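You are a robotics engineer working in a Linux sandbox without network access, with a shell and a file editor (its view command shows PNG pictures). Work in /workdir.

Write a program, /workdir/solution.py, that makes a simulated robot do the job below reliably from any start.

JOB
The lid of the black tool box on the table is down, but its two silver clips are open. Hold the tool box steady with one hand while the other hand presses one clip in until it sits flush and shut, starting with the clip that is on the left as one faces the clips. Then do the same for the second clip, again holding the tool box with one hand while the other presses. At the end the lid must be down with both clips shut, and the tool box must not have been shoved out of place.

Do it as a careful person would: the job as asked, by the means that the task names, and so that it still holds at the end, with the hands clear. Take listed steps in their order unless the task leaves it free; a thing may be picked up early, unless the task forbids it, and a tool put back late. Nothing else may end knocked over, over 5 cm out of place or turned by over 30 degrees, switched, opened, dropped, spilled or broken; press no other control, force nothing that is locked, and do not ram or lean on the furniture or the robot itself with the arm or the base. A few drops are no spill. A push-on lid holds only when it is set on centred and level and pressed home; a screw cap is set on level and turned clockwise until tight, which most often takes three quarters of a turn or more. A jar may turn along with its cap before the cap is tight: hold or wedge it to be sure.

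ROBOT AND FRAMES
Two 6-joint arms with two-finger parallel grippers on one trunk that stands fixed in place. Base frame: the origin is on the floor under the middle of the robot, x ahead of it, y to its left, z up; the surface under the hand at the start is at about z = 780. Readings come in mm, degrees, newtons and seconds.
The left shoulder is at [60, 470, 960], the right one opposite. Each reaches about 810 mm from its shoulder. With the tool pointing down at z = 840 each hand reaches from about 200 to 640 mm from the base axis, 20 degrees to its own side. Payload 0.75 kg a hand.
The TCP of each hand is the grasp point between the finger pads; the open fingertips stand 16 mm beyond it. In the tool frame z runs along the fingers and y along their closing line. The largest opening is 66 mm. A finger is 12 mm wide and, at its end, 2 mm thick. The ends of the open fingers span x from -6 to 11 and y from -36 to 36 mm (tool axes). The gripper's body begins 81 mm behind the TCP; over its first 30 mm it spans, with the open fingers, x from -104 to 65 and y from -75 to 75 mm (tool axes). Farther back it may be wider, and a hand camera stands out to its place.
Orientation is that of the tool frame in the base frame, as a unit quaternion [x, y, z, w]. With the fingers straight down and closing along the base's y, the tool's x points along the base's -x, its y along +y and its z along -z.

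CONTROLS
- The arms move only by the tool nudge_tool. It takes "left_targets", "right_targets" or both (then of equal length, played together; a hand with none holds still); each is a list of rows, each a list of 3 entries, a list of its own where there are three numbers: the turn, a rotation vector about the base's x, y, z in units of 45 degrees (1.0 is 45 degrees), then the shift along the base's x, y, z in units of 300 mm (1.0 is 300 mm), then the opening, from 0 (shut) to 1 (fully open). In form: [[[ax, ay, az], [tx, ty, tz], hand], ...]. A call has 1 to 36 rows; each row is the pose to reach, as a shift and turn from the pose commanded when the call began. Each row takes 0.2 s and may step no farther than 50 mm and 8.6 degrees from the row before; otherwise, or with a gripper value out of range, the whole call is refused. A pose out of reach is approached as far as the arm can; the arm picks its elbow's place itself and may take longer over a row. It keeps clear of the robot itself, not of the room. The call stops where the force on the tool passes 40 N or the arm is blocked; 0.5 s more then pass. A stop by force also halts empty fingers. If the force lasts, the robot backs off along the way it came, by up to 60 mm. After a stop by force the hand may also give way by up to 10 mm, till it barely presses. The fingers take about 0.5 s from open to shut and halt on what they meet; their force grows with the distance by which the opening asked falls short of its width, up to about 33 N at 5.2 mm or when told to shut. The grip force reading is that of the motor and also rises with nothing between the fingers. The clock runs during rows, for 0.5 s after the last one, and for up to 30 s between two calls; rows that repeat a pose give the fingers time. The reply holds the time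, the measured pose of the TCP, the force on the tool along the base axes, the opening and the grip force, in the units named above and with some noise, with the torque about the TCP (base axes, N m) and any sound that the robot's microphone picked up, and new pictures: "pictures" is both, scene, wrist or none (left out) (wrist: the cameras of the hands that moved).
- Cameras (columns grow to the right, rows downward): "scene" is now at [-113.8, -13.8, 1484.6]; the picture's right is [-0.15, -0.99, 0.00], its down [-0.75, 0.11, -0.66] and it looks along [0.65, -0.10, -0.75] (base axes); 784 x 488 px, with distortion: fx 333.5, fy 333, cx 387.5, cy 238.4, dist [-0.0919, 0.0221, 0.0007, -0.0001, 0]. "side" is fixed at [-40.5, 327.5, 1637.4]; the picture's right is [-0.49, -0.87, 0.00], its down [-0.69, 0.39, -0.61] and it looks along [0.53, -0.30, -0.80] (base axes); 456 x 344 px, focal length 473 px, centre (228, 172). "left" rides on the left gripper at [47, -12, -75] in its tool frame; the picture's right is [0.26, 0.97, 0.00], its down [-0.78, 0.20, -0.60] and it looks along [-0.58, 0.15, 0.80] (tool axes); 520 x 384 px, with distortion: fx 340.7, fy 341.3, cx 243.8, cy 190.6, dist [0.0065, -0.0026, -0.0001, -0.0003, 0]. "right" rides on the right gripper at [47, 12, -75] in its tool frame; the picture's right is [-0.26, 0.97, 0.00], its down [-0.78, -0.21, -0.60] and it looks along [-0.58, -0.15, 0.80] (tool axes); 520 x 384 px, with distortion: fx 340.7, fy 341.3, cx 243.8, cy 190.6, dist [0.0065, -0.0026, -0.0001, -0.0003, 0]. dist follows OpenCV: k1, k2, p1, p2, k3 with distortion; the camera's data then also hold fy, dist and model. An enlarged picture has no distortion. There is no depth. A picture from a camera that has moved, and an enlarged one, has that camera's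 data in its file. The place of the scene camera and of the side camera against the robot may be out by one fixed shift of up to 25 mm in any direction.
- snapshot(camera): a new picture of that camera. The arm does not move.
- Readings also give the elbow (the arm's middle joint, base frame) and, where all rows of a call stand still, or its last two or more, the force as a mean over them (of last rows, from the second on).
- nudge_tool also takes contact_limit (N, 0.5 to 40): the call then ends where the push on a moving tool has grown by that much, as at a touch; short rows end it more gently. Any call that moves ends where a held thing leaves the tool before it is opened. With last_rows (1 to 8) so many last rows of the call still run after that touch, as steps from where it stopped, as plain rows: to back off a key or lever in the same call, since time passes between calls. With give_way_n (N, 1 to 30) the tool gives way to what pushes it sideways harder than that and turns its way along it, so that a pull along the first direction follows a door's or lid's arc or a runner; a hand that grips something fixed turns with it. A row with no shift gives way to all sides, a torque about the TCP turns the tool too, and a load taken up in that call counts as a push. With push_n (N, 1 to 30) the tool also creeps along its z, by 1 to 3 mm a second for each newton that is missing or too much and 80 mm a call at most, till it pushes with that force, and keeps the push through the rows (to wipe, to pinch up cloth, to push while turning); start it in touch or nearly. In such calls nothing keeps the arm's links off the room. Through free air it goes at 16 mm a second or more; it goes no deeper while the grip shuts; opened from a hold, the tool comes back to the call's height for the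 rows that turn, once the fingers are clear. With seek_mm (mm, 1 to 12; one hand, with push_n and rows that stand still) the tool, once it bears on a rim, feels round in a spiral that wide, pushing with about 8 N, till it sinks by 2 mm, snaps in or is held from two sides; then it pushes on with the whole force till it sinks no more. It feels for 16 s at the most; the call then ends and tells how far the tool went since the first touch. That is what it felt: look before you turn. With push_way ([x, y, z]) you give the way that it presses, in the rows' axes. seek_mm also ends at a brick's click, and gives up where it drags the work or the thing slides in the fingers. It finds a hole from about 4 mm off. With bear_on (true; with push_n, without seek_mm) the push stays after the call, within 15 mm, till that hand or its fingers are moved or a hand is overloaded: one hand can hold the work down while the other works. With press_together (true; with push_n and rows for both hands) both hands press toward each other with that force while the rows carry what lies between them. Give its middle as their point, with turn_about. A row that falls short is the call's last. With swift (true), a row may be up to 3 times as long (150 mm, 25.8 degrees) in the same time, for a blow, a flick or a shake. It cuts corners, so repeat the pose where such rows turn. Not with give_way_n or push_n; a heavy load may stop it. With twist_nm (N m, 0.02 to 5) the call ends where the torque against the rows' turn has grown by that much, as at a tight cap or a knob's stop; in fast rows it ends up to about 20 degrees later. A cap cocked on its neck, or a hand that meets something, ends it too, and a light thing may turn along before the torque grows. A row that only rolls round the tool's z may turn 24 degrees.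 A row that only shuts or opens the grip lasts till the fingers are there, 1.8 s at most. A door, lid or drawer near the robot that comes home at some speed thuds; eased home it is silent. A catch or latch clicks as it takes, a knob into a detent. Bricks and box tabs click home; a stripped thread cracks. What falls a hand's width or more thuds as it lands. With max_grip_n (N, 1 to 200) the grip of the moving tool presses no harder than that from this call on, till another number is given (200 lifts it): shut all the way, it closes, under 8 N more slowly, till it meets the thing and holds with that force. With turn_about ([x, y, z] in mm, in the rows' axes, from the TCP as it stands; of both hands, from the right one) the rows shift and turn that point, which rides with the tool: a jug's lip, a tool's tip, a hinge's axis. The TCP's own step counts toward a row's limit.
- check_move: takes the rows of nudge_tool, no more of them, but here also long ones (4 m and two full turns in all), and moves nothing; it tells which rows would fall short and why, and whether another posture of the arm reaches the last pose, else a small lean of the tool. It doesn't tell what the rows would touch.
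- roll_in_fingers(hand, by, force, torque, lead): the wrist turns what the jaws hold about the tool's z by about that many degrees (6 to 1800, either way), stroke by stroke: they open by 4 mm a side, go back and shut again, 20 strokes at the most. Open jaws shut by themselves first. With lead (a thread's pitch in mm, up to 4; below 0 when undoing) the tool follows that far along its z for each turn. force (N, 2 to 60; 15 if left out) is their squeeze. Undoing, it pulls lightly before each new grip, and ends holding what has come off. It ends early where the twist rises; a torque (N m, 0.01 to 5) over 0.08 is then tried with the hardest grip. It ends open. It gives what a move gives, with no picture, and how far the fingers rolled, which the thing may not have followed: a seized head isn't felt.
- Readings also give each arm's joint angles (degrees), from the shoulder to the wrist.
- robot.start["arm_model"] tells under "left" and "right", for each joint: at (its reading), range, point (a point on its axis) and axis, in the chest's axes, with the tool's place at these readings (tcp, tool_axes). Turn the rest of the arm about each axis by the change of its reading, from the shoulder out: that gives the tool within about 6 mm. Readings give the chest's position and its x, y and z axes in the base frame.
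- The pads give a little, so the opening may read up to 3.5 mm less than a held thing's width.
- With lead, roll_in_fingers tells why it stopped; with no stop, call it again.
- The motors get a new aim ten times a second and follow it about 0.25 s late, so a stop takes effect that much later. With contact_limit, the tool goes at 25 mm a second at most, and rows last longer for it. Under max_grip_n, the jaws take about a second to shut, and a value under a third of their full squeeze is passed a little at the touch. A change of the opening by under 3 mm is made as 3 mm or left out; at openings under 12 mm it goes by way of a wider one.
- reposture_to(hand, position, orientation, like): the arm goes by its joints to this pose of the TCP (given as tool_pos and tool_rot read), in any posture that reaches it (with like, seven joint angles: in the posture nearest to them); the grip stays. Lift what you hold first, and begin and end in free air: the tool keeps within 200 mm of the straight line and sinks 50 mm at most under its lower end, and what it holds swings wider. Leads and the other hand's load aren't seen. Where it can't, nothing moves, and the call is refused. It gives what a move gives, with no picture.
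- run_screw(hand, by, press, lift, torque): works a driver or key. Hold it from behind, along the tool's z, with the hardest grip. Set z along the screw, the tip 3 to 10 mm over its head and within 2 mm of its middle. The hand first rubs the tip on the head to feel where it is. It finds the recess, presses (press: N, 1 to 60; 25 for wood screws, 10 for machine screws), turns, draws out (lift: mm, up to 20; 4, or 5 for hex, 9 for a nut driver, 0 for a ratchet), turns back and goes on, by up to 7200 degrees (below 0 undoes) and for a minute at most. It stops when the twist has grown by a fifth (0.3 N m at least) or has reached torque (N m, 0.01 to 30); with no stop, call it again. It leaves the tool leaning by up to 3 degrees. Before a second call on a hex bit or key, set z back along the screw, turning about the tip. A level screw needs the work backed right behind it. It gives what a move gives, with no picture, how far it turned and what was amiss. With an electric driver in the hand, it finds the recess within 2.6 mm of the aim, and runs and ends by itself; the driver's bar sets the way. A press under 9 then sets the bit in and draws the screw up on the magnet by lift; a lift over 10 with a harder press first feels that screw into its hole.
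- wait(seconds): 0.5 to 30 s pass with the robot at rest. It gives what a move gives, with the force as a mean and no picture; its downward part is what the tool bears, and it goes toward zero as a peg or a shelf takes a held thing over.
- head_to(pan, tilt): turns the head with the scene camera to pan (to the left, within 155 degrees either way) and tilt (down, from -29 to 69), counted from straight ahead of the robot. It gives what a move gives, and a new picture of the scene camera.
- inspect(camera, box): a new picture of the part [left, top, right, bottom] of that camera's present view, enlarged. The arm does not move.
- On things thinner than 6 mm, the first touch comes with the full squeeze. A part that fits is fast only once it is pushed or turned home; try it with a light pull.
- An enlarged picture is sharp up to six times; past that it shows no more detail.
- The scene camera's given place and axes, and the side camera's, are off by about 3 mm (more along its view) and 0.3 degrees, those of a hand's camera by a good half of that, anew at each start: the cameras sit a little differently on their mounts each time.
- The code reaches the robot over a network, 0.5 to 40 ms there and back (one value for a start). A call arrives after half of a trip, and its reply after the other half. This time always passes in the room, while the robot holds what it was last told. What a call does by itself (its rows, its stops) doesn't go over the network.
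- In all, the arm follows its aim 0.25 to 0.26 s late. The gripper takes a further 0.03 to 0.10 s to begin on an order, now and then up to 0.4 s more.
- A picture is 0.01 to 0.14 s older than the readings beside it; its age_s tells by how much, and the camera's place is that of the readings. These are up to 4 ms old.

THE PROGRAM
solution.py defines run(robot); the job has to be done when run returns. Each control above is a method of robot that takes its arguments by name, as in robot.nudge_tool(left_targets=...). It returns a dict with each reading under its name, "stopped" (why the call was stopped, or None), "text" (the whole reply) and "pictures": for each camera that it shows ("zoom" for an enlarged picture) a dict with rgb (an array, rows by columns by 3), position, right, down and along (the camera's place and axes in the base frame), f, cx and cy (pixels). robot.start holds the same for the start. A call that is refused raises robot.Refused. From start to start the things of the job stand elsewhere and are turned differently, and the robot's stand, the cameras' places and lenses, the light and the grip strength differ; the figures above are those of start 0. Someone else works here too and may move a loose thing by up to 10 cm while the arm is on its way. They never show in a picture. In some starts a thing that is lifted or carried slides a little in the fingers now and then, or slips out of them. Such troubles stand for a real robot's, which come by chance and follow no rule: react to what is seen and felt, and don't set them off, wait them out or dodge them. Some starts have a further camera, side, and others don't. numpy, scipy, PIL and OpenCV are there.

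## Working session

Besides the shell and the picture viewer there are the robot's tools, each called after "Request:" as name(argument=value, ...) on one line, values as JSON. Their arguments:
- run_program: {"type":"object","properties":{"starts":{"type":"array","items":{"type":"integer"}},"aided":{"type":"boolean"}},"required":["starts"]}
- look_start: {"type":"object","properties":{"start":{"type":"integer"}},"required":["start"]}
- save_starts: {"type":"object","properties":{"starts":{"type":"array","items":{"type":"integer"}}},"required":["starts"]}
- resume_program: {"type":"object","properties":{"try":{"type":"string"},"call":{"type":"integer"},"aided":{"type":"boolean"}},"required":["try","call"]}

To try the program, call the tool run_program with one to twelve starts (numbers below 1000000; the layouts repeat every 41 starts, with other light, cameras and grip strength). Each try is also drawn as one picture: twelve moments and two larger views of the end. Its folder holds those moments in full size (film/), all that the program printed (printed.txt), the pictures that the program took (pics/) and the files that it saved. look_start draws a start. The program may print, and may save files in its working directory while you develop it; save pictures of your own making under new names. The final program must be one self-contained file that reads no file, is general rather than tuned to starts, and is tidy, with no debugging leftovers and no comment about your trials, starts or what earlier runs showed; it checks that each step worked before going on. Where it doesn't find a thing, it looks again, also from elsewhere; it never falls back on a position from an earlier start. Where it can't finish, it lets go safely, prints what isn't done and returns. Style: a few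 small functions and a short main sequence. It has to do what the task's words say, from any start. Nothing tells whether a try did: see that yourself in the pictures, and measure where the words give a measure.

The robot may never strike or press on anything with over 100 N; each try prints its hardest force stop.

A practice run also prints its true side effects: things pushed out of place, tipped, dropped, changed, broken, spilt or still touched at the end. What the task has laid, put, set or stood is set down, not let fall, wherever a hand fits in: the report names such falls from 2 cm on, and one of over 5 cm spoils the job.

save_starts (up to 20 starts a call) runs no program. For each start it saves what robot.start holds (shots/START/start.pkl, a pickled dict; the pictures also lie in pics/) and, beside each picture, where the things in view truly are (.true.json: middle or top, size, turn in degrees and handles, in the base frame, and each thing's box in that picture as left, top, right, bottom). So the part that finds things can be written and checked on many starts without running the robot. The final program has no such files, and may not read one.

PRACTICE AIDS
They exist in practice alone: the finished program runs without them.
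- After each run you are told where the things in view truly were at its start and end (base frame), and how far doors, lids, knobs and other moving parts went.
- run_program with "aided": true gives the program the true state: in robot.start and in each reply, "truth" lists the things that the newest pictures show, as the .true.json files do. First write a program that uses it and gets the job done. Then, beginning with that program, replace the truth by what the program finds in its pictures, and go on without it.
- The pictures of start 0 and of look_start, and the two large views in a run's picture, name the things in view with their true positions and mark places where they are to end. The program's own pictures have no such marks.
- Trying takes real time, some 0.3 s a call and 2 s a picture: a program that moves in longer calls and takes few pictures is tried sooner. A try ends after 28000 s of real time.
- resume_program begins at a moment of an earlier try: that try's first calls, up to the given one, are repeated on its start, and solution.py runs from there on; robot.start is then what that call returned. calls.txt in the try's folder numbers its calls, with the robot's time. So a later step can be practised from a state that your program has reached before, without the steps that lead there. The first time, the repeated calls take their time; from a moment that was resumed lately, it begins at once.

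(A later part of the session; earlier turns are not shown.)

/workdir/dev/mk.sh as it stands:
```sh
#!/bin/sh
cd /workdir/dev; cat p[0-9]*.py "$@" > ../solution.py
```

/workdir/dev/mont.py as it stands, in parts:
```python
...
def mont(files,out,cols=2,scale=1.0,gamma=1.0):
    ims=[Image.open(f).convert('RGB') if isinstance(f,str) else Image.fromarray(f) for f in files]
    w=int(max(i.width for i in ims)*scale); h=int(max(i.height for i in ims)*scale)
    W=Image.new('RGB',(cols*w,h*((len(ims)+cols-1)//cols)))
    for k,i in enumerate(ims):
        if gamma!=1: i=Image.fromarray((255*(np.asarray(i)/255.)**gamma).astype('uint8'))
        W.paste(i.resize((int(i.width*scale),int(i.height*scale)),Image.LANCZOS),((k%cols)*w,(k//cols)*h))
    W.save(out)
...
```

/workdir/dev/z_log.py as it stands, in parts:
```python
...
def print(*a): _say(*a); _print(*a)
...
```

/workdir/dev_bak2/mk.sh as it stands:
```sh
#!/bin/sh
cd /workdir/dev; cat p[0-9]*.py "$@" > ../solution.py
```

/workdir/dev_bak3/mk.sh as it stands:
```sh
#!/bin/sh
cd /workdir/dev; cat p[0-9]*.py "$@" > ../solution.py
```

Request:
run_program(starts=[220,222,223,224,225,229,230,233,208,214,226,231])

```text
start 220: the program ran to its end; ended at 247 s after 115 calls; force stops 0; side effects: none; picture: runs/030_start220/film.png
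truly, at the start (base frame, mm): tool box middle [640.0, -70.0, 842.0], turned -90.0 degrees; left tool box hook middle [525.0, 62.0, 870.0], turned to 90.0 degrees (shut 0.0, open 90.0); right tool box hook middle [525.0, -202.0, 870.0], turned to 90.0 degrees (shut 0.0, open 90.0); tool box lid middle [635.0, -70.0, 946.0], turned to -0.0 degrees (shut 0.0, open 105.0)
truly, at the end (base frame, mm): tool box middle [645.0, -71.0, 842.0], turned -90.0 degrees; left tool box hook middle [530.0, 48.0, 900.0], turned to 0.4 degrees (shut 0.0, open 90.0); right tool box hook middle [529.0, -189.0, 900.0], turned to 0.1 degrees (shut 0.0, open 90.0)
truly, parts that move: left tool box hook turns from 0 (shut) to 90 (open) degrees: 90 at the start, -0 to 90 on the way, 0.4 at the end; right tool box hook turns from 0 (shut) to 90 (open) degrees: 90 at the start, -0 to 90 on the way, 0.1 at the end; tool box lid turns from 0 (shut) to 105 (open) degrees: -0 at the start, -0 to -0 on the way, -0 at the end
Both clips are shut and the box is in its place.

start 222: the program ran to its end; ended at 227 s after 114 calls; force stops 0; side effects: none; picture: runs/030_start222/film.png
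truly, at the start (base frame, mm): tool box middle [501.0, -93.0, 842.0], turned -129.0 degrees; left tool box hook middle [496.0, 82.0, 870.0], turned to 90.0 degrees (shut 0.0, open 90.0); right tool box hook middle [328.0, -122.0, 870.0], turned to 90.0 degrees (shut 0.0, open 90.0); tool box lid middle [497.0, -90.0, 946.0], turned to -0.0 degrees (shut 0.0, open 105.0)
truly, at the end (base frame, mm): tool box middle [501.0, -92.0, 842.0], turned -129.0 degrees; left tool box hook middle [486.0, 72.0, 900.0], turned to 0.4 degrees (shut 0.0, open 90.0); right tool box hook middle [337.0, -112.0, 900.0], turned to 0.1 degrees (shut 0.0, open 90.0)
truly, parts that move: left tool box hook turns from 0 (shut) to 90 (open) degrees: 90 at the start, -0 to 90 on the way, 0.4 at the end; right tool box hook turns from 0 (shut) to 90 (open) degrees: 90 at the start, -0 to 90 on the way, 0.1 at the end; tool box lid turns from 0 (shut) to 105 (open) degrees: -0 at the start, -0 to -0 on the way, -0 at the end
Both clips are shut and the box is in its place.

start 223: the program ran to its end; ended at 240 s after 116 calls; force stops 0; side effects: none; picture: runs/030_start223/film.png
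truly, at the start (base frame, mm): tool box middle [612.0, 30.0, 842.0], turned -90.0 degrees; left tool box hook middle [497.0, 162.0, 870.0], turned to 90.0 degrees (shut 0.0, open 90.0); right tool box hook middle [497.0, -102.0, 870.0], turned to 90.0 degrees (shut 0.0, open 90.0); tool box lid middle [607.0, 30.0, 946.0], turned to -0.0 degrees (shut 0.0, open 105.0)
truly, at the end (base frame, mm): tool box middle [615.0, 32.0, 842.0], turned -90.0 degrees; left tool box hook middle [500.0, 150.0, 900.0], turned to 0.4 degrees (shut 0.0, open 90.0); right tool box hook middle [500.0, -87.0, 900.0], turned to 0.1 degrees (shut 0.0, open 90.0)
truly, parts that move: left tool box hook turns from 0 (shut) to 90 (open) degrees: 90 at the start, -0 to 90 on the way, 0.4 at the end; right tool box hook turns from 0 (shut) to 90 (open) degrees: 90 at the start, -0 to 90 on the way, 0.1 at the end; tool box lid turns from 0 (shut) to 105 (open) degrees: -0 at the start, -0 to -0 on the way, -0 at the end; swing handle turns from 0 (shut) to 50 (open) degrees: 38 at the start, 38 to 38 on the way, 38 at the end
Both clips are shut and the box is in its place.

start 224: the program ran to its end; ended at 222 s after 110 calls; force stops 0; side effects: none; picture: runs/030_start224/film.png
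truly, at the start (base frame, mm): tool box middle [508.0, -82.0, 842.0], turned -90.0 degrees; left tool box hook middle [393.0, 50.0, 870.0], turned to 90.0 degrees (shut 0.0, open 90.0); right tool box hook middle [393.0, -214.0, 870.0], turned to 90.0 degrees (shut 0.0, open 90.0); tool box lid middle [503.0, -82.0, 946.0], turned to -0.0 degrees (shut 0.0, open 105.0)
truly, at the end (base frame, mm): tool box middle [512.0, -84.0, 842.0], turned -90.0 degrees; left tool box hook middle [396.0, 34.0, 900.0], turned to 0.4 degrees (shut 0.0, open 90.0); right tool box hook middle [397.0, -203.0, 900.0], turned to 0.1 degrees (shut 0.0, open 90.0)
truly, parts that move: left tool box hook turns from 0 (shut) to 90 (open) degrees: 90 at the start, -0 to 90 on the way, 0.4 at the end; right tool box hook turns from 0 (shut) to 90 (open) degrees: 90 at the start, -0 to 90 on the way, 0.1 at the end; tool box lid turns from 0 (shut) to 105 (open) degrees: -0 at the start, -0 to -0 on the way, -0 at the end
Both clips are shut and the box is in its place.

start 225: the program ran to its end; ended at 243 s after 116 calls; force stops 0; side effects: none; picture: runs/030_start225/film.png
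truly, at the start (base frame, mm): tool box middle [651.0, 80.0, 842.0], turned -90.0 degrees; left tool box hook middle [536.0, 212.0, 870.0], turned to 90.0 degrees (shut 0.0, open 90.0); right tool box hook middle [536.0, -52.0, 870.0], turned to 90.0 degrees (shut 0.0, open 90.0); tool box lid middle [646.0, 80.0, 946.0], turned to -0.0 degrees (shut 0.0, open 105.0)
truly, at the end (base frame, mm): tool box middle [653.0, 80.0, 842.0], turned -90.0 degrees; left tool box hook middle [538.0, 198.0, 900.0], turned to 0.4 degrees (shut 0.0, open 90.0); right tool box hook middle [538.0, -39.0, 900.0], turned to 0.1 degrees (shut 0.0, open 90.0); swing handle middle [596.0, -660.0, 1167.0], turned to 38.0 degrees (shut 0.0, open 50.0)
truly, parts that move: left tool box hook turns from 0 (shut) to 90 (open) degrees: 90 at the start, -0 to 90 on the way, 0.4 at the end; right tool box hook turns from 0 (shut) to 90 (open) degrees: 90 at the start, -0 to 90 on the way, 0.1 at the end; tool box lid turns from 0 (shut) to 105 (open) degrees: -0 at the start, -0 to -0 on the way, -0 at the end; swing handle turns from 0 (shut) to 50 (open) degrees: 38 at the start, 38 to 38 on the way, 38 at the end
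Both clips are shut and the box is in its place.

start 229: the program ran to its end; ended at 269 s after 136 calls; force stops 1, the hardest at 40 N; side effects: none; picture: runs/030_start229/film.png
truly, at the start (base frame, mm): tool box middle [484.0, 4.0, 842.0], turned 1.0 degrees; left tool box hook middle [354.0, -113.0, 870.0], turned to 90.0 degrees (shut 0.0, open 90.0); right tool box hook middle [618.0, -109.0, 870.0], turned to 90.0 degrees (shut 0.0, open 90.0); tool box lid middle [484.0, -1.0, 946.0], turned to -0.0 degrees (shut 0.0, open 105.0)
truly, at the end (base frame, mm): tool box middle [486.0, 4.0, 842.0], turned 2.0 degrees; left tool box hook middle [371.0, -115.0, 900.0], turned to 0.5 degrees (shut 0.0, open 90.0); right tool box hook middle [608.0, -108.0, 900.0], turned to 0.4 degrees (shut 0.0, open 90.0)
truly, parts that move: left tool box hook turns from 0 (shut) to 90 (open) degrees: 90 at the start, -0 to 90 on the way, 0.5 at the end; right tool box hook turns from 0 (shut) to 90 (open) degrees: 90 at the start, -0 to 90 on the way, 0.4 at the end; tool box lid turns from 0 (shut) to 105 (open) degrees: -0 at the start, -0 to -0 on the way, -0 at the end
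Both clips are shut and the box is in its place.

start 230: the program ran to its end; ended at 228 s after 113 calls; force stops 0; side effects: none; picture: runs/030_start230/film.png
truly, at the start (base frame, mm): tool box middle [479.0, 118.0, 842.0], turned -13.0 degrees; left tool box hook middle [324.0, 37.0, 870.0], turned to 90.0 degrees (shut 0.0, open 90.0); right tool box hook middle [580.0, -24.0, 870.0], turned to 90.0 degrees (shut 0.0, open 90.0); tool box lid middle [478.0, 113.0, 946.0], turned to -0.0 degrees (shut 0.0, open 105.0)
truly, at the end (base frame, mm): tool box middle [483.0, 120.0, 842.0], turned -13.0 degrees; left tool box hook middle [342.0, 33.0, 900.0], turned to 0.4 degrees (shut 0.0, open 90.0); right tool box hook middle [573.0, -19.0, 900.0], turned to 0.1 degrees (shut 0.0, open 90.0)
truly, parts that move: left tool box hook turns from 0 (shut) to 90 (open) degrees: 90 at the start, -0 to 90 on the way, 0.4 at the end; right tool box hook turns from 0 (shut) to 90 (open) degrees: 90 at the start, -0 to 90 on the way, 0.1 at the end; tool box lid turns from 0 (shut) to 105 (open) degrees: -0 at the start, -0 to -0 on the way, -0 at the end
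Both clips are shut and the box is in its place.

start 233: the program ran to its end; ended at 235 s after 117 calls; force stops 0; side effects: none; picture: runs/030_start233/film.png
truly, at the start (base frame, mm): tool box middle [556.0, 0.0, 842.0], turned -141.0 degrees; left tool box hook middle [586.0, 173.0, 870.0], turned to 90.0 degrees (shut 0.0, open 90.0); right tool box hook middle [381.0, 6.0, 870.0], turned to 90.0 degrees (shut 0.0, open 90.0); tool box lid middle [553.0, 4.0, 946.0], turned to -0.0 degrees (shut 0.0, open 105.0)
truly, at the end (base frame, mm): tool box middle [558.0, 3.0, 842.0], turned -141.0 degrees; left tool box hook middle [576.0, 167.0, 900.0], turned to 0.4 degrees (shut 0.0, open 90.0); right tool box hook middle [393.0, 17.0, 900.0], turned to 0.1 degrees (shut 0.0, open 90.0)
truly, parts that move: left tool box hook turns from 0 (shut) to 90 (open) degrees: 90 at the start, -0 to 90 on the way, 0.4 at the end; right tool box hook turns from 0 (shut) to 90 (open) degrees: 90 at the start, -0 to 90 on the way, 0.1 at the end; tool box lid turns from 0 (shut) to 105 (open) degrees: -0 at the start, -0 to -0 on the way, -0 at the end
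Both clips are shut and the box is in its place.

start 208: the program ran to its end; ended at 470 s after 300 calls; force stops 0; side effects: none; picture: runs/030_start208/film.png
truly, at the start (base frame, mm): tool box middle [453.0, -44.0, 842.0], turned 106.0 degrees; left tool box hook middle [600.0, -139.0, 870.0], turned to 90.0 degrees (shut 0.0, open 90.0); right tool box hook middle [527.0, 115.0, 870.0], turned to 90.0 degrees (shut 0.0, open 90.0); tool box lid middle [458.0, -43.0, 946.0], turned to -0.0 degrees (shut 0.0, open 105.0)
truly, at the end (base frame, mm): tool box middle [455.0, -47.0, 842.0], turned 107.0 degrees; left tool box hook middle [600.0, -127.0, 900.0], turned to 0.8 degrees (shut 0.0, open 90.0); right tool box hook middle [531.0, 100.0, 900.0], turned to 0.2 degrees (shut 0.0, open 90.0)
truly, parts that move: left tool box hook turns from 0 (shut) to 90 (open) degrees: 90 at the start, -0 to 90 on the way, 0.8 at the end; right tool box hook turns from 0 (shut) to 90 (open) degrees: 90 at the start, -0 to 90 on the way, 0.2 at the end; tool box lid turns from 0 (shut) to 105 (open) degrees: -0 at the start, -0 to -0 on the way, -0 at the end
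Both clips are shut and the box is in its place.

start 214: the program ran to its end; ended at 479 s after 292 calls; force stops 1, the hardest at 40 N; side effects: none; picture: runs/030_start214/film.png
truly, at the start (base frame, mm): tool box middle [493.0, -121.0, 842.0], turned 114.0 degrees; left tool box hook middle [651.0, -195.0, 870.0], turned to 90.0 degrees (shut 0.0, open 90.0); right tool box hook middle [545.0, 46.0, 870.0], turned to 90.0 degrees (shut 0.0, open 90.0); tool box lid middle [498.0, -118.0, 946.0], turned to -0.0 degrees (shut 0.0, open 105.0)
truly, at the end (base frame, mm): tool box middle [493.0, -121.0, 842.0], turned 114.0 degrees; left tool box hook middle [646.0, -184.0, 900.0], turned to 0.8 degrees (shut 0.0, open 90.0); right tool box hook middle [551.0, 33.0, 900.0], turned to 0.2 degrees (shut 0.0, open 90.0)
truly, parts that move: left tool box hook turns from 0 (shut) to 90 (open) degrees: 90 at the start, -0 to 90 on the way, 0.8 at the end; right tool box hook turns from 0 (shut) to 90 (open) degrees: 90 at the start, -0 to 90 on the way, 0.2 at the end; tool box lid turns from 0 (shut) to 105 (open) degrees: -0 at the start, -0 to 0.1 on the way, -0 at the end
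Both clips are shut and the box is in its place.

start 226: the program ran to its end; ended at 344 s after 194 calls; force stops 0; side effects: none; picture: runs/030_start226/film.png
truly, at the start (base frame, mm): tool box middle [435.0, -105.0, 842.0], turned -160.0 degrees; left tool box hook middle [520.0, 48.0, 870.0], turned to 90.0 degrees (shut 0.0, open 90.0); right tool box hook middle [272.0, -42.0, 870.0], turned to 90.0 degrees (shut 0.0, open 90.0); tool box lid middle [433.0, -100.0, 946.0], turned to -0.0 degrees (shut 0.0, open 105.0)
truly, at the end (base frame, mm): tool box middle [438.0, -105.0, 842.0], turned -160.0 degrees; left tool box hook middle [511.0, 43.0, 900.0], turned to 0.6 degrees (shut 0.0, open 90.0); right tool box hook middle [287.0, -37.0, 900.0], turned to 0.2 degrees (shut 0.0, open 90.0); tool box lid middle [436.0, -100.0, 946.0], turned to -0.0 degrees (shut 0.0, open 105.0)
truly, parts that move: left tool box hook turns from 0 (shut) to 90 (open) degrees: 90 at the start, -0 to 90 on the way, 0.6 at the end; right tool box hook turns from 0 (shut) to 90 (open) degrees: 90 at the start, -0 to 90 on the way, 0.2 at the end; tool box lid turns from 0 (shut) to 105 (open) degrees: -0 at the start, -0 to -0 on the way, -0 at the end
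Both clips are shut and the box is in its place.

start 231: the program ran to its end; ended at 365 s after 210 calls; force stops 0; side effects: none; picture: runs/030_start231/film.png
truly, at the start (base frame, mm): tool box middle [491.0, 233.0, 842.0], turned 26.0 degrees; left tool box hook middle [424.0, 71.0, 870.0], turned to 90.0 degrees (shut 0.0, open 90.0); right tool box hook middle [661.0, 188.0, 870.0], turned to 90.0 degrees (shut 0.0, open 90.0); tool box lid middle [494.0, 228.0, 946.0], turned to -0.0 degrees (shut 0.0, open 105.0)
truly, at the end (base frame, mm): tool box middle [493.0, 236.0, 842.0], turned 26.0 degrees; left tool box hook middle [436.0, 81.0, 900.0], turned to 0.7 degrees (shut 0.0, open 90.0); right tool box hook middle [650.0, 183.0, 900.0], turned to 0.2 degrees (shut 0.0, open 90.0); swing handle middle [596.0, -560.0, 1167.0], turned to 38.0 degrees (shut 0.0, open 50.0); tool box lid middle [496.0, 231.0, 946.0], turned to -0.0 degrees (shut 0.0, open 105.0)
truly, parts that move: left tool box hook turns from 0 (shut) to 90 (open) degrees: 90 at the start, -0 to 90 on the way, 0.7 at the end; right tool box hook turns from 0 (shut) to 90 (open) degrees: 90 at the start, -0 to 90 on the way, 0.2 at the end; tool box lid turns from 0 (shut) to 105 (open) degrees: -0 at the start, -0 to -0 on the way, -0 at the end; swing handle turns from 0 (shut) to 50 (open) degrees: 38 at the start, 38 to 38 on the way, 38 at the end
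Both clips are shut and the box is in its place.
```

Request:
run_program(starts=[31,32,33,34,35,36,37,38,39,40])

```text
start 31: the program ran to its end; ended at 223 s after 110 calls; force stops 0; side effects: none; picture: runs/031_start31/film.png
truly, at the start (base frame, mm): tool box middle [526.0, 29.0, 842.0], turned -92.0 degrees; left tool box hook middle [414.0, 164.0, 870.0], turned to 90.0 degrees (shut 0.0, open 90.0); right tool box hook middle [407.0, -100.0, 870.0], turned to 90.0 degrees (shut 0.0, open 90.0); tool box lid middle [520.0, 29.0, 946.0], turned to -0.0 degrees (shut 0.0, open 105.0)
truly, at the end (base frame, mm): tool box middle [527.0, 30.0, 842.0], turned -92.0 degrees; left tool box hook middle [416.0, 151.0, 900.0], turned to 0.4 degrees (shut 0.0, open 90.0); right tool box hook middle [409.0, -85.0, 900.0], turned to 0.1 degrees (shut 0.0, open 90.0)
truly, parts that move: left tool box hook turns from 0 (shut) to 90 (open) degrees: 90 at the start, -0 to 90 on the way, 0.4 at the end; right tool box hook turns from 0 (shut) to 90 (open) degrees: 90 at the start, -0 to 90 on the way, 0.1 at the end; tool box lid turns from 0 (shut) to 105 (open) degrees: -0 at the start, -0 to -0 on the way, -0 at the end; swing handle turns from 0 (shut) to 50 (open) degrees: 38 at the start, 38 to 38 on the way, 38 at the end
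Both clips are shut and the box is in its place.

start 32: the program ran to its end; ended at 328 s after 183 calls; force stops 0; side effects: none; picture: runs/031_start32/film.png
truly, at the start (base frame, mm): tool box middle [484.0, -161.0, 842.0], turned 155.0 degrees; left tool box hook middle [653.0, -114.0, 870.0], turned to 90.0 degrees (shut 0.0, open 90.0); right tool box hook middle [414.0, -1.0, 870.0], turned to 90.0 degrees (shut 0.0, open 90.0); tool box lid middle [487.0, -157.0, 946.0], turned to -0.0 degrees (shut 0.0, open 105.0)
truly, at the end (base frame, mm): tool box middle [484.0, -169.0, 842.0], turned 155.0 degrees; left tool box hook middle [640.0, -114.0, 900.0], turned to 0.5 degrees (shut 0.0, open 90.0); right tool box hook middle [425.0, -15.0, 900.0], turned to 0.2 degrees (shut 0.0, open 90.0); tool box lid middle [486.0, -164.0, 946.0], turned to -0.0 degrees (shut 0.0, open 105.0)
truly, parts that move: left tool box hook turns from 0 (shut) to 90 (open) degrees: 90 at the start, -0 to 90 on the way, 0.5 at the end; right tool box hook turns from 0 (shut) to 90 (open) degrees: 90 at the start, -0 to 90 on the way, 0.2 at the end; tool box lid turns from 0 (shut) to 105 (open) degrees: -0 at the start, -0 to -0 on the way, -0 at the end
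Both clips are shut and the box is in its place.

start 33: the program ran to its end; ended at 400 s after 249 calls; force stops 1, the hardest at 40 N; side effects: none; picture: runs/031_start33/film.png
truly, at the start (base frame, mm): tool box middle [509.0, -173.0, 842.0], turned 127.0 degrees; left tool box hook middle [680.0, -210.0, 870.0], turned to 90.0 degrees (shut 0.0, open 90.0); right tool box hook middle [522.0, 1.0, 870.0], turned to 90.0 degrees (shut 0.0, open 90.0); tool box lid middle [513.0, -170.0, 946.0], turned to -0.0 degrees (shut 0.0, open 105.0)
truly, at the end (base frame, mm): tool box middle [510.0, -173.0, 842.0], turned 129.0 degrees; left tool box hook middle [674.0, -191.0, 900.0], turned to 0.6 degrees (shut 0.0, open 90.0); right tool box hook middle [524.0, -8.0, 900.0], turned to 0.3 degrees (shut 0.0, open 90.0); tool box lid middle [514.0, -169.0, 946.0], turned to -0.0 degrees (shut 0.0, open 105.0)
truly, parts that move: left tool box hook turns from 0 (shut) to 90 (open) degrees: 90 at the start, -0 to 90 on the way, 0.6 at the end; right tool box hook turns from 0 (shut) to 90 (open) degrees: 90 at the start, -0 to 90 on the way, 0.3 at the end; tool box lid turns from 0 (shut) to 105 (open) degrees: -0 at the start, -0 to -0 on the way, -0 at the end
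Both clips are shut and the box is in its place.

start 34: the program ran to its end; ended at 217 s after 111 calls; force stops 0; side effects: none; picture: runs/031_start34/film.png
truly, at the start (base frame, mm): tool box middle [486.0, 139.0, 842.0], turned -33.0 degrees; left tool box hook middle [313.0, 115.0, 870.0], turned to 90.0 degrees (shut 0.0, open 90.0); right tool box hook middle [534.0, -30.0, 870.0], turned to 90.0 degrees (shut 0.0, open 90.0); tool box lid middle [483.0, 135.0, 946.0], turned to -0.0 degrees (shut 0.0, open 105.0)
truly, at the end (base frame, mm): tool box middle [487.0, 138.0, 842.0], turned -33.0 degrees; left tool box hook middle [325.0, 106.0, 900.0], turned to 0.4 degrees (shut 0.0, open 90.0); right tool box hook middle [524.0, -23.0, 900.0], turned to 0.1 degrees (shut 0.0, open 90.0)
truly, parts that move: left tool box hook turns from 0 (shut) to 90 (open) degrees: 90 at the start, -0 to 90 on the way, 0.4 at the end; right tool box hook turns from 0 (shut) to 90 (open) degrees: 90 at the start, -0 to 90 on the way, 0.1 at the end; tool box lid turns from 0 (shut) to 105 (open) degrees: -0 at the start, -0 to -0 on the way, -0 at the end
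Both clips are shut and the box is in its place.

start 35: the program ran to its end; ended at 222 s after 115 calls; force stops 0; side effects: none; picture: runs/031_start35/film.png
truly, at the start (base frame, mm): tool box middle [494.0, 108.0, 842.0], turned -79.0 degrees; left tool box hook middle [357.0, 216.0, 870.0], turned to 90.0 degrees (shut 0.0, open 90.0); right tool box hook middle [406.0, -44.0, 870.0], turned to 90.0 degrees (shut 0.0, open 90.0); tool box lid middle [489.0, 107.0, 946.0], turned to -0.0 degrees (shut 0.0, open 105.0)
truly, at the end (base frame, mm): tool box middle [498.0, 109.0, 842.0], turned -79.0 degrees; left tool box hook middle [362.0, 203.0, 900.0], turned to 0.4 degrees (shut 0.0, open 90.0); right tool box hook middle [407.0, -30.0, 900.0], turned to 0.1 degrees (shut 0.0, open 90.0)
truly, parts that move: left tool box hook turns from 0 (shut) to 90 (open) degrees: 90 at the start, -0 to 90 on the way, 0.4 at the end; right tool box hook turns from 0 (shut) to 90 (open) degrees: 90 at the start, -0 to 90 on the way, 0.1 at the end; tool box lid turns from 0 (shut) to 105 (open) degrees: -0 at the start, -0 to -0 on the way, -0 at the end; swing handle turns from 0 (shut) to 50 (open) degrees: 38 at the start, 38 to 38 on the way, 38 at the end
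Both clips are shut and the box is in its place.

start 36: the program ran to its end; ended at 389 s after 243 calls; force stops 0; side effects: none; picture: runs/031_start36/film.png
truly, at the start (base frame, mm): tool box middle [434.0, -65.0, 842.0], turned 126.0 degrees; left tool box hook middle [605.0, -103.0, 870.0], turned to 90.0 degrees (shut 0.0, open 90.0); right tool box hook middle [449.0, 109.0, 870.0], turned to 90.0 degrees (shut 0.0, open 90.0); tool box lid middle [438.0, -62.0, 946.0], turned to -0.0 degrees (shut 0.0, open 105.0)
truly, at the end (base frame, mm): tool box middle [437.0, -65.0, 842.0], turned 128.0 degrees; left tool box hook middle [600.0, -87.0, 900.0], turned to 0.5 degrees (shut 0.0, open 90.0); right tool box hook middle [454.0, 100.0, 900.0], turned to 0.2 degrees (shut 0.0, open 90.0)
truly, parts that move: left tool box hook turns from 0 (shut) to 90 (open) degrees: 90 at the start, -0 to 90 on the way, 0.5 at the end; right tool box hook turns from 0 (shut) to 90 (open) degrees: 90 at the start, -0 to 90 on the way, 0.2 at the end; tool box lid turns from 0 (shut) to 105 (open) degrees: -0 at the start, -0 to -0 on the way, -0 at the end
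Both clips are shut and the box is in its place.

start 37: the program ran to its end; ended at 399 s after 234 calls; force stops 0; side effects: none; picture: runs/031_start37/film.png
truly, at the start (base frame, mm): tool box middle [427.0, 24.0, 842.0], turned 56.0 degrees; left tool box hook middle [448.0, -150.0, 870.0], turned to 90.0 degrees (shut 0.0, open 90.0); right tool box hook middle [597.0, 68.0, 870.0], turned to 90.0 degrees (shut 0.0, open 90.0); tool box lid middle [431.0, 21.0, 946.0], turned to -0.0 degrees (shut 0.0, open 105.0)
truly, at the end (base frame, mm): tool box middle [428.0, 22.0, 842.0], turned 55.0 degrees; left tool box hook middle [455.0, -141.0, 900.0], turned to 0.8 degrees (shut 0.0, open 90.0); right tool box hook middle [590.0, 53.0, 900.0], turned to 0.3 degrees (shut 0.0, open 90.0)
truly, parts that move: left tool box hook turns from 0 (shut) to 90 (open) degrees: 90 at the start, -0 to 90 on the way, 0.8 at the end; right tool box hook turns from 0 (shut) to 90 (open) degrees: 90 at the start, -0 to 90 on the way, 0.3 at the end; tool box lid turns from 0 (shut) to 105 (open) degrees: -0 at the start, -0 to -0 on the way, -0 at the end
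Both clips are shut and the box is in its place.

start 38: the program ran to its end; ended at 219 s after 111 calls; force stops 0; side effects: none; picture: runs/031_start38/film.png
truly, at the start (base frame, mm): tool box middle [419.0, 38.0, 842.0], turned 1.0 degrees; left tool box hook middle [289.0, -78.0, 870.0], turned to 90.0 degrees (shut 0.0, open 90.0); right tool box hook middle [552.0, -75.0, 870.0], turned to 90.0 degrees (shut 0.0, open 90.0); tool box lid middle [419.0, 33.0, 946.0], turned to -0.0 degrees (shut 0.0, open 105.0)
truly, at the end (base frame, mm): tool box middle [420.0, 38.0, 842.0], turned 1.0 degrees; left tool box hook middle [303.0, -79.0, 900.0], turned to 0.4 degrees (shut 0.0, open 90.0); right tool box hook middle [540.0, -76.0, 900.0], turned to 0.1 degrees (shut 0.0, open 90.0)
truly, parts that move: left tool box hook turns from 0 (shut) to 90 (open) degrees: 90 at the start, -0 to 90 on the way, 0.4 at the end; right tool box hook turns from 0 (shut) to 90 (open) degrees: 90 at the start, -0 to 90 on the way, 0.1 at the end; tool box lid turns from 0 (shut) to 105 (open) degrees: -0 at the start, -0 to -0 on the way, -0 at the end
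Both clips are shut and the box is in its place.

start 39: the program ran to its end; ended at 269 s after 124 calls; force stops 0; side effects: none; picture: runs/031_start39/film.png
truly, at the start (base frame, mm): tool box middle [641.0, -70.0, 842.0], turned -90.0 degrees; left tool box hook middle [526.0, 62.0, 870.0], turned to 90.0 degrees (shut 0.0, open 90.0); right tool box hook middle [526.0, -202.0, 870.0], turned to 90.0 degrees (shut 0.0, open 90.0); tool box lid middle [636.0, -70.0, 946.0], turned to -0.0 degrees (shut 0.0, open 105.0)
truly, at the end (base frame, mm): tool box middle [645.0, -70.0, 842.0], turned -90.0 degrees; left tool box hook middle [530.0, 48.0, 900.0], turned to 0.5 degrees (shut 0.0, open 90.0); right tool box hook middle [530.0, -189.0, 900.0], turned to 0.1 degrees (shut 0.0, open 90.0)
truly, parts that move: left tool box hook turns from 0 (shut) to 90 (open) degrees: 90 at the start, -0 to 90 on the way, 0.5 at the end; right tool box hook turns from 0 (shut) to 90 (open) degrees: 90 at the start, -0 to 90 on the way, 0.1 at the end; tool box lid turns from 0 (shut) to 105 (open) degrees: -0 at the start, -0 to -0 on the way, -0 at the end
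Both clips are shut and the box is in its place.

start 40: the program ran to its end; ended at 323 s after 174 calls; force stops 2, the hardest at 40 N; side effects: none; picture: runs/031_start40/film.png
truly, at the start (base frame, mm): tool box middle [391.0, -11.0, 842.0], turned 43.0 degrees; left tool box hook middle [374.0, -186.0, 870.0], turned to 90.0 degrees (shut 0.0, open 90.0); right tool box hook middle [566.0, -4.0, 870.0], turned to 90.0 degrees (shut 0.0, open 90.0); tool box lid middle [394.0, -15.0, 946.0], turned to -0.0 degrees (shut 0.0, open 105.0)
truly, at the end (base frame, mm): tool box middle [388.0, -10.0, 842.0], turned 44.0 degrees; left tool box hook middle [383.0, -175.0, 900.0], turned to 0.5 degrees (shut 0.0, open 90.0); right tool box hook middle [553.0, -10.0, 900.0], turned to 0.2 degrees (shut 0.0, open 90.0)
truly, parts that move: left tool box hook turns from 0 (shut) to 90 (open) degrees: 90 at the start, -0 to 90 on the way, 0.5 at the end; right tool box hook turns from 0 (shut) to 90 (open) degrees: 90 at the start, -0 to 90 on the way, 0.2 at the end; tool box lid turns from 0 (shut) to 105 (open) degrees: -0 at the start, -0 to -0 on the way, -0 at the end; swing handle turns from 0 (shut) to 50 (open) degrees: 38 at the start, 38 to 38 on the way, 38 at the end
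shutting the right clip: the right hand was held up (stopped in row 2 (right hand): the force on the tool passed its limit at 40 N (the readings are from after the stop); the commanded pose is now the measured one)
Both clips are shut and the box is in its place.
```

View /workdir/runs/031_start40/film.png

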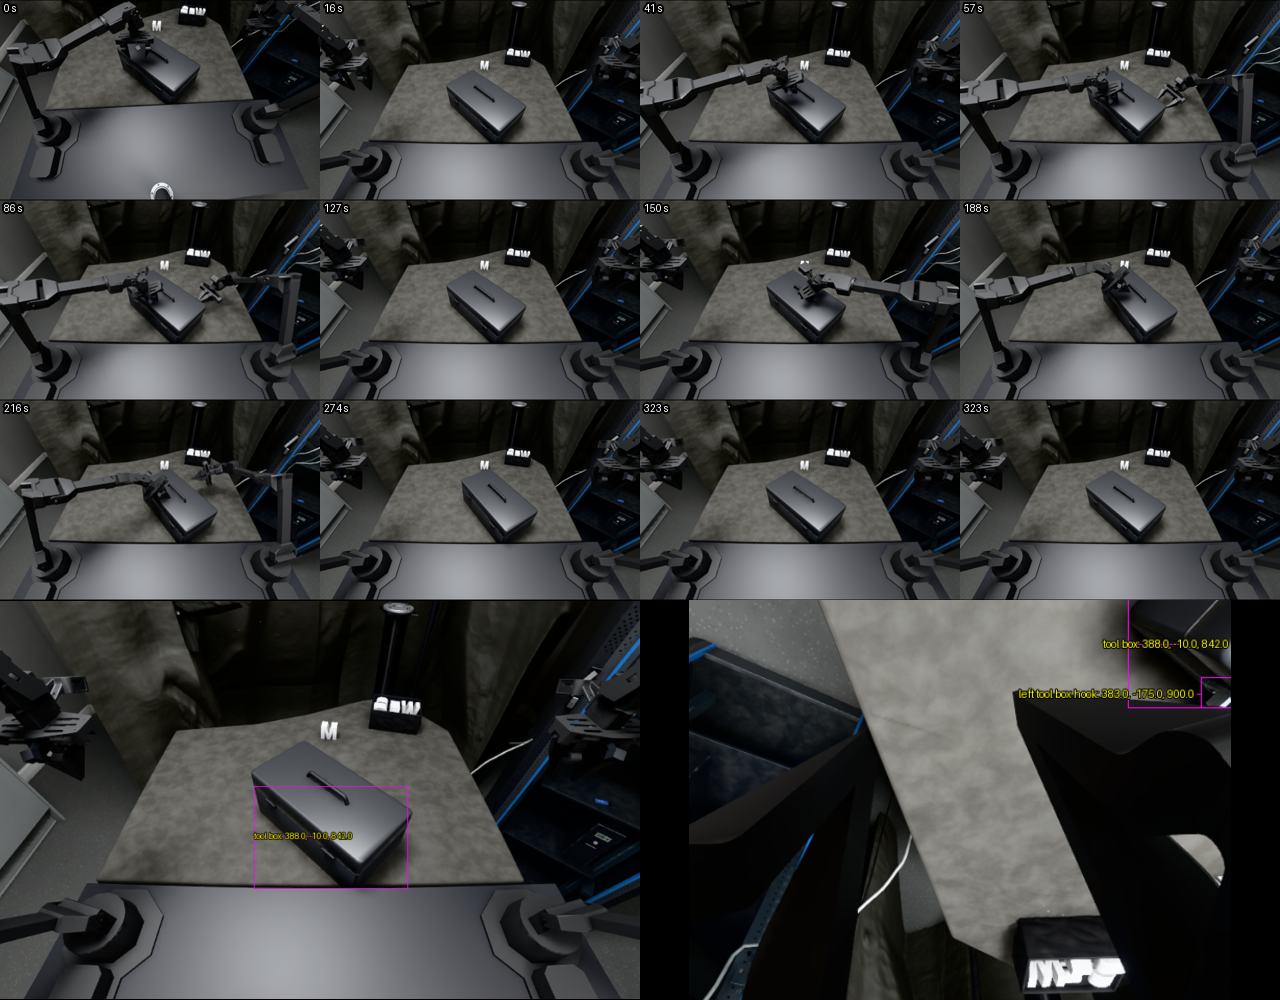

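View /workdir/runs/031_start31/film.png

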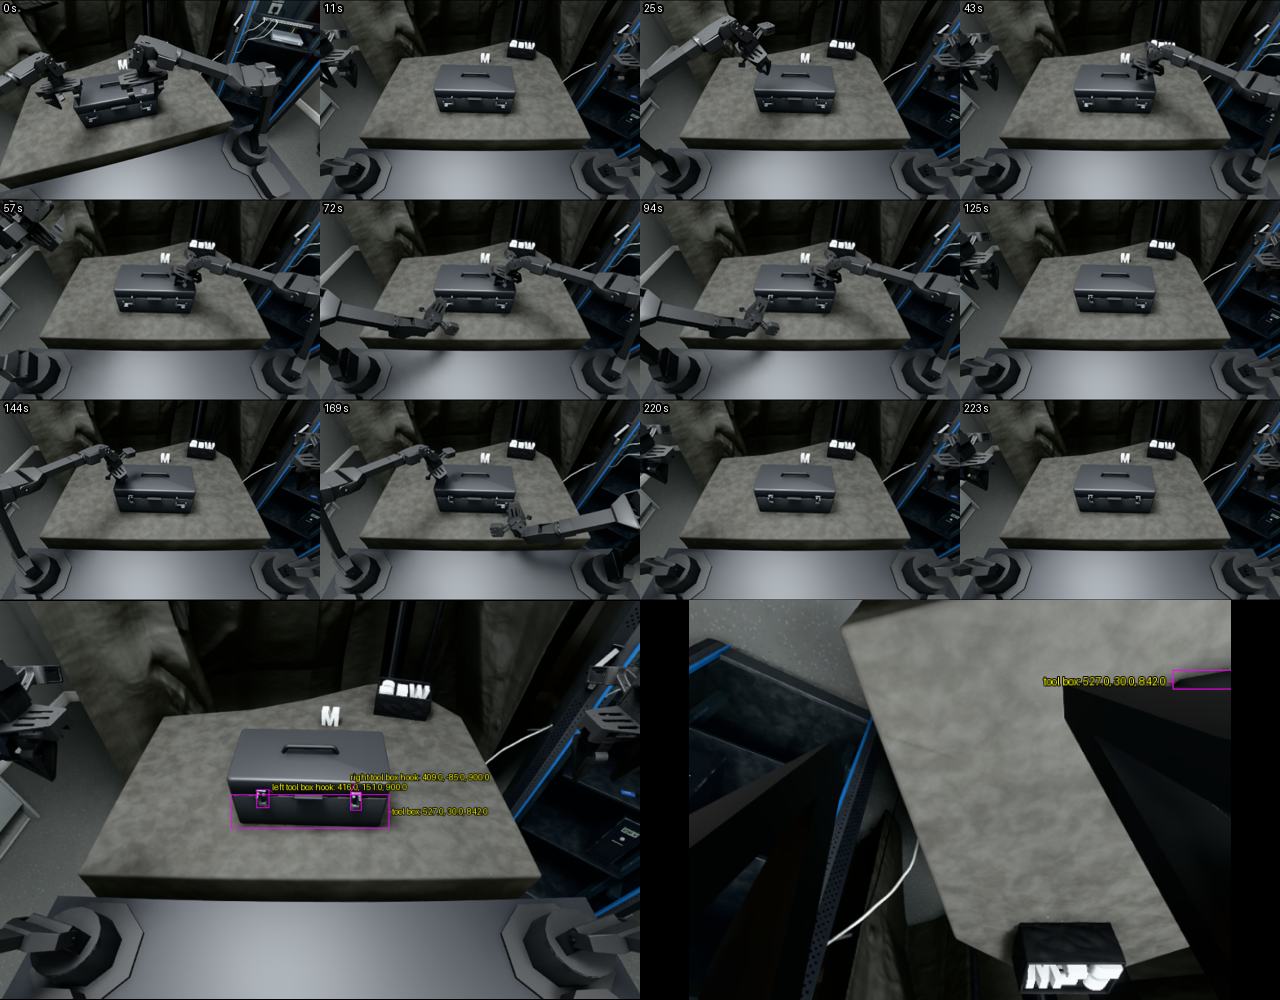

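```bash
cd /workdir/runs; ls 031_start40 031_start40/pics | head -60; head -3 031_start40/calls.txt | cut -c1-300; for r in 031_start40 031_start33 030_start229 030_start214; do echo == $r; grep -n -i -E "stop|limit" $r/calls.txt | cut -c1-260; done
```

```text
031_start40:
calls.txt
film
film.png
pics
printed.txt
solution.py

031_start40/pics:
000_left.json
000_left.png
000_right.json
000_right.png
000_scene.json
000_scene.png
000_side.json
000_side.png
007_scene.json
007_scene.png
008_scene.json
008_scene.png
009_zoom.json
009_zoom.png
010_scene.json
010_scene.png
014_scene.json
014_scene.png
015_right.json
015_right.png
019_scene.json
019_scene.png
025_scene.json
025_scene.png
030_scene.json
030_scene.png
035_scene.json
035_scene.png
036_right.json
036_right.png
063_right.json
063_right.png
074_scene.json
074_scene.png
075_scene.json
075_scene.png
080_scene.json
080_scene.png
081_right.json
081_right.png
089_scene.json
089_scene.png
094_scene.json
094_scene.png
100_scene.json
100_scene.png
110_scene.json
110_scene.png
115_scene.json
115_scene.png
119_scene.json
1 1.8 s nudge_tool
2 5.1 s nudge_tool
3 6.0 s nudge_tool
== 031_start40
== 031_start33
== 030_start229
== 030_start214
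```

```bash
cd /workdir/runs; for r in 031_start40 031_start33; do echo == $r; grep -v nudge $r/calls.txt | while read n t s c; do echo -n "$n@$t:$(ls $r/pics | grep "^$(printf %03d $n)_.*png" | sed 's/.*_//;s/.png//' | tr '\n' ' ')"; done; echo; done; ls 031_start40/film; cd ../dev; cat mont.py; python3 - <<'E'
from mont import mont
import glob,cv2,numpy as np
fs=sorted(glob.glob('/workdir/runs/031_start40/pics/*_right.png'))[2:]
print(fs)
ims=[(255*(cv2.imread(f)[...,::-1]/255.)**.6).astype('uint8') for f in fs]
for im,f in zip(ims,fs): 
    pass
mont(ims,'../pics/m.png',3)
E
```

```text
== 031_start40
6@10.8:7@10.9:scene 8@15.3:scene 9@15.7:zoom 12@21.7:13@22.2:16@28.5:21@40.5:25@46.2:scene 29@57.0:30@57.4:scene 52@91.2:60@126.5:61@127.1:65@138.7:66@139.3:73@149.7:78@154.9:84@159.8:93@176.8:97@188.0:101@193.9:106@204.5:107@205.1:132@242.3:140@274.3:141@274.9:145@283.9:146@284.5:153@294.5:160@301.4:166@306.4:174@323.4:
== 031_start33
6@11.0:7@11.0:scene 8@15.7:scene 9@16.1:zoom 12@21.1:13@21.5:scene 16@27.1:20@41.2:21@41.7:28@51.1:33@56.5:38@60.6:scene 43@65.5:scene 49@71.2:55@76.5:scene 60@81.3:65@85.9:70@90.7:79@105.9:83@114.9:86@119.9:90@130.4:91@131.0:113@165.9:137@202.0:144@229.7:145@230.3:148@240.4:152@246.3:155@258.3:156@258.9:179@291.8:186@319.0:187@319.6:193@335.4:194@336.1:200@344.9:205@350.7:214@359.7:scene 221@365.7:scene 230@373.5:235@377.4:scene 238@379.7:249@399.8:
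00_0s.png
01_16s.png
02_41s.png
03_57s.png
04_86s.png
05_127s.png
06_150s.png
07_188s.png
08_216s.png
09_274s.png
10_323s.png
11_323s.png
import sys
from PIL import Image
import numpy as np
def mont(files,out,cols=2,scale=1.0,gamma=1.0):
    ims=[Image.open(f).convert('RGB') if isinstance(f,str) else Image.fromarray(f) for f in files]
    w=int(max(i.width for i in ims)*scale); h=int(max(i.height for i in ims)*scale)
    W=Image.new('RGB',(cols*w,h*((len(ims)+cols-1)//cols)))
    for k,i in enumerate(ims):
        if gamma!=1: i=Image.fromarray((255*(np.asarray(i)/255.)**gamma).astype('uint8'))
        W.paste(i.resize((int(i.width*scale),int(i.height*scale)),Image.LANCZOS),((k%cols)*w,(k//cols)*h))
    W.save(out)
if __name__=='__main__':
    mont(sys.argv[5:],sys.argv[1],int(sys.argv[2]),float(sys.argv[3]),float(sys.argv[4]))
['/workdir/runs/031_start40/pics/036_right.png', '/workdir/runs/031_start40/pics/063_right.png', '/workdir/runs/031_start40/pics/081_right.png', '/workdir/runs/031_start40/pics/126_right.png', '/workdir/runs/031_start40/pics/154_right.png', '/workdir/runs/031_start40/pics/169_right.png']
```

View /workdir/pics/m.png

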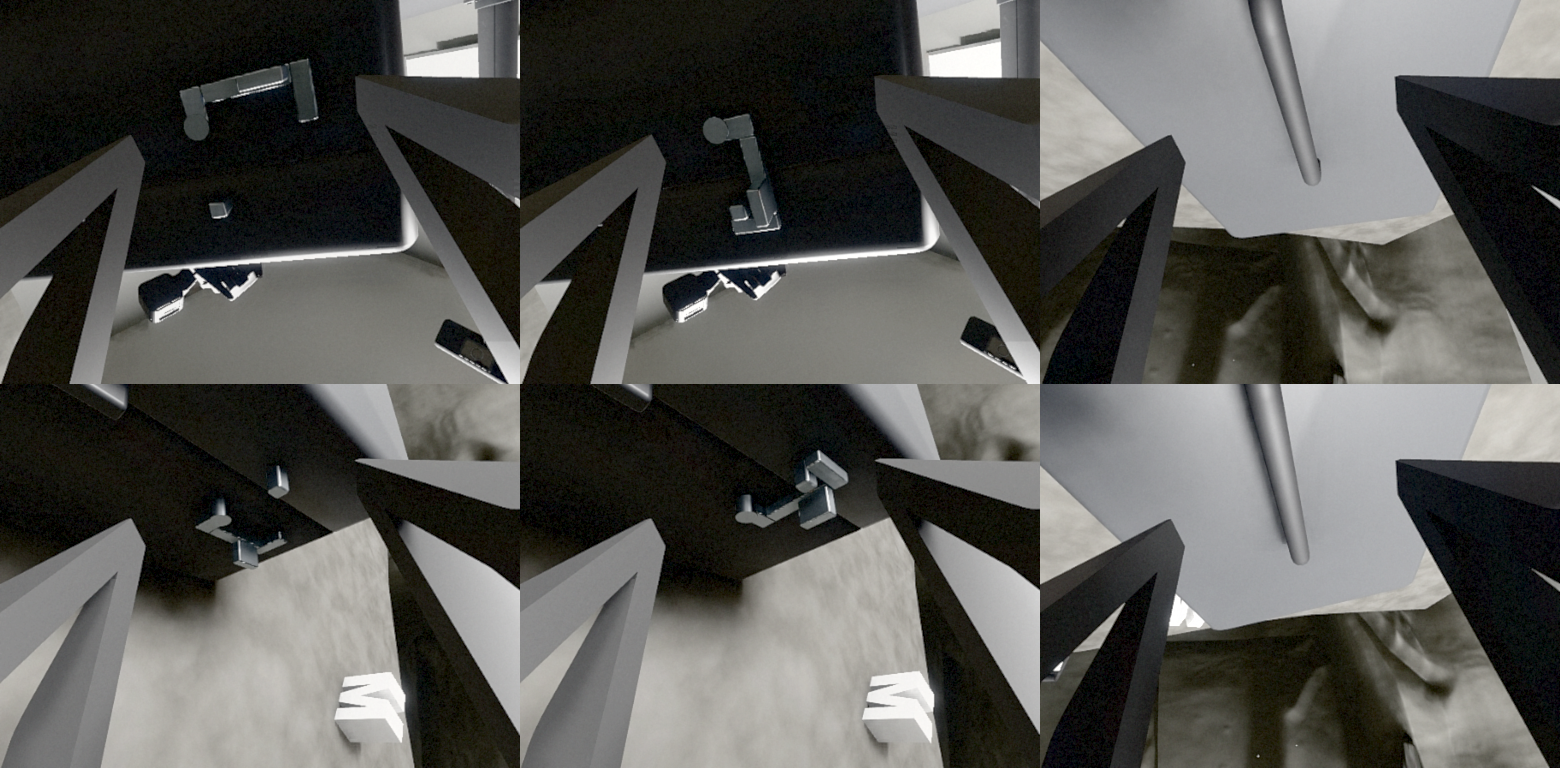

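```bash
cd /workdir/dev; cp ../solution.py /workdir/dev/final_v1.py.txt; sed -n 66,100p ../runs/031_start40/calls.txt | tr '\n' ';'; ./mk.sh z_log.py
```

```text
66 139.3 s snapshot;67 142.7 s nudge_tool;68 144.6 s nudge_tool;69 145.5 s nudge_tool;70 146.7 s nudge_tool;71 148.4 s nudge_tool;72 149.7 s nudge_tool;73 149.7 s snapshot;74 151.3 s nudge_tool;75 152.0 s nudge_tool;76 154.0 s nudge_tool;77 154.9 s nudge_tool;78 154.9 s snapshot;79 156.5 s nudge_tool;80 157.6 s nudge_tool;81 158.3 s nudge_tool;82 159.0 s nudge_tool;83 159.8 s nudge_tool;84 159.8 s snapshot;85 161.1 s nudge_tool;86 162.1 s nudge_tool;87 164.3 s nudge_tool;88 165.8 s nudge_tool;89 166.7 s nudge_tool;90 172.9 s nudge_tool;91 175.6 s nudge_tool;92 176.8 s nudge_tool;93 176.8 s snapshot;94 184.1 s nudge_tool;95 186.8 s nudge_tool;96 187.9 s nudge_tool;97 188.0 s snapshot;98 189.9 s nudge_tool;99 190.8 s nudge_tool;100 193.8 s nudge_tool;
```

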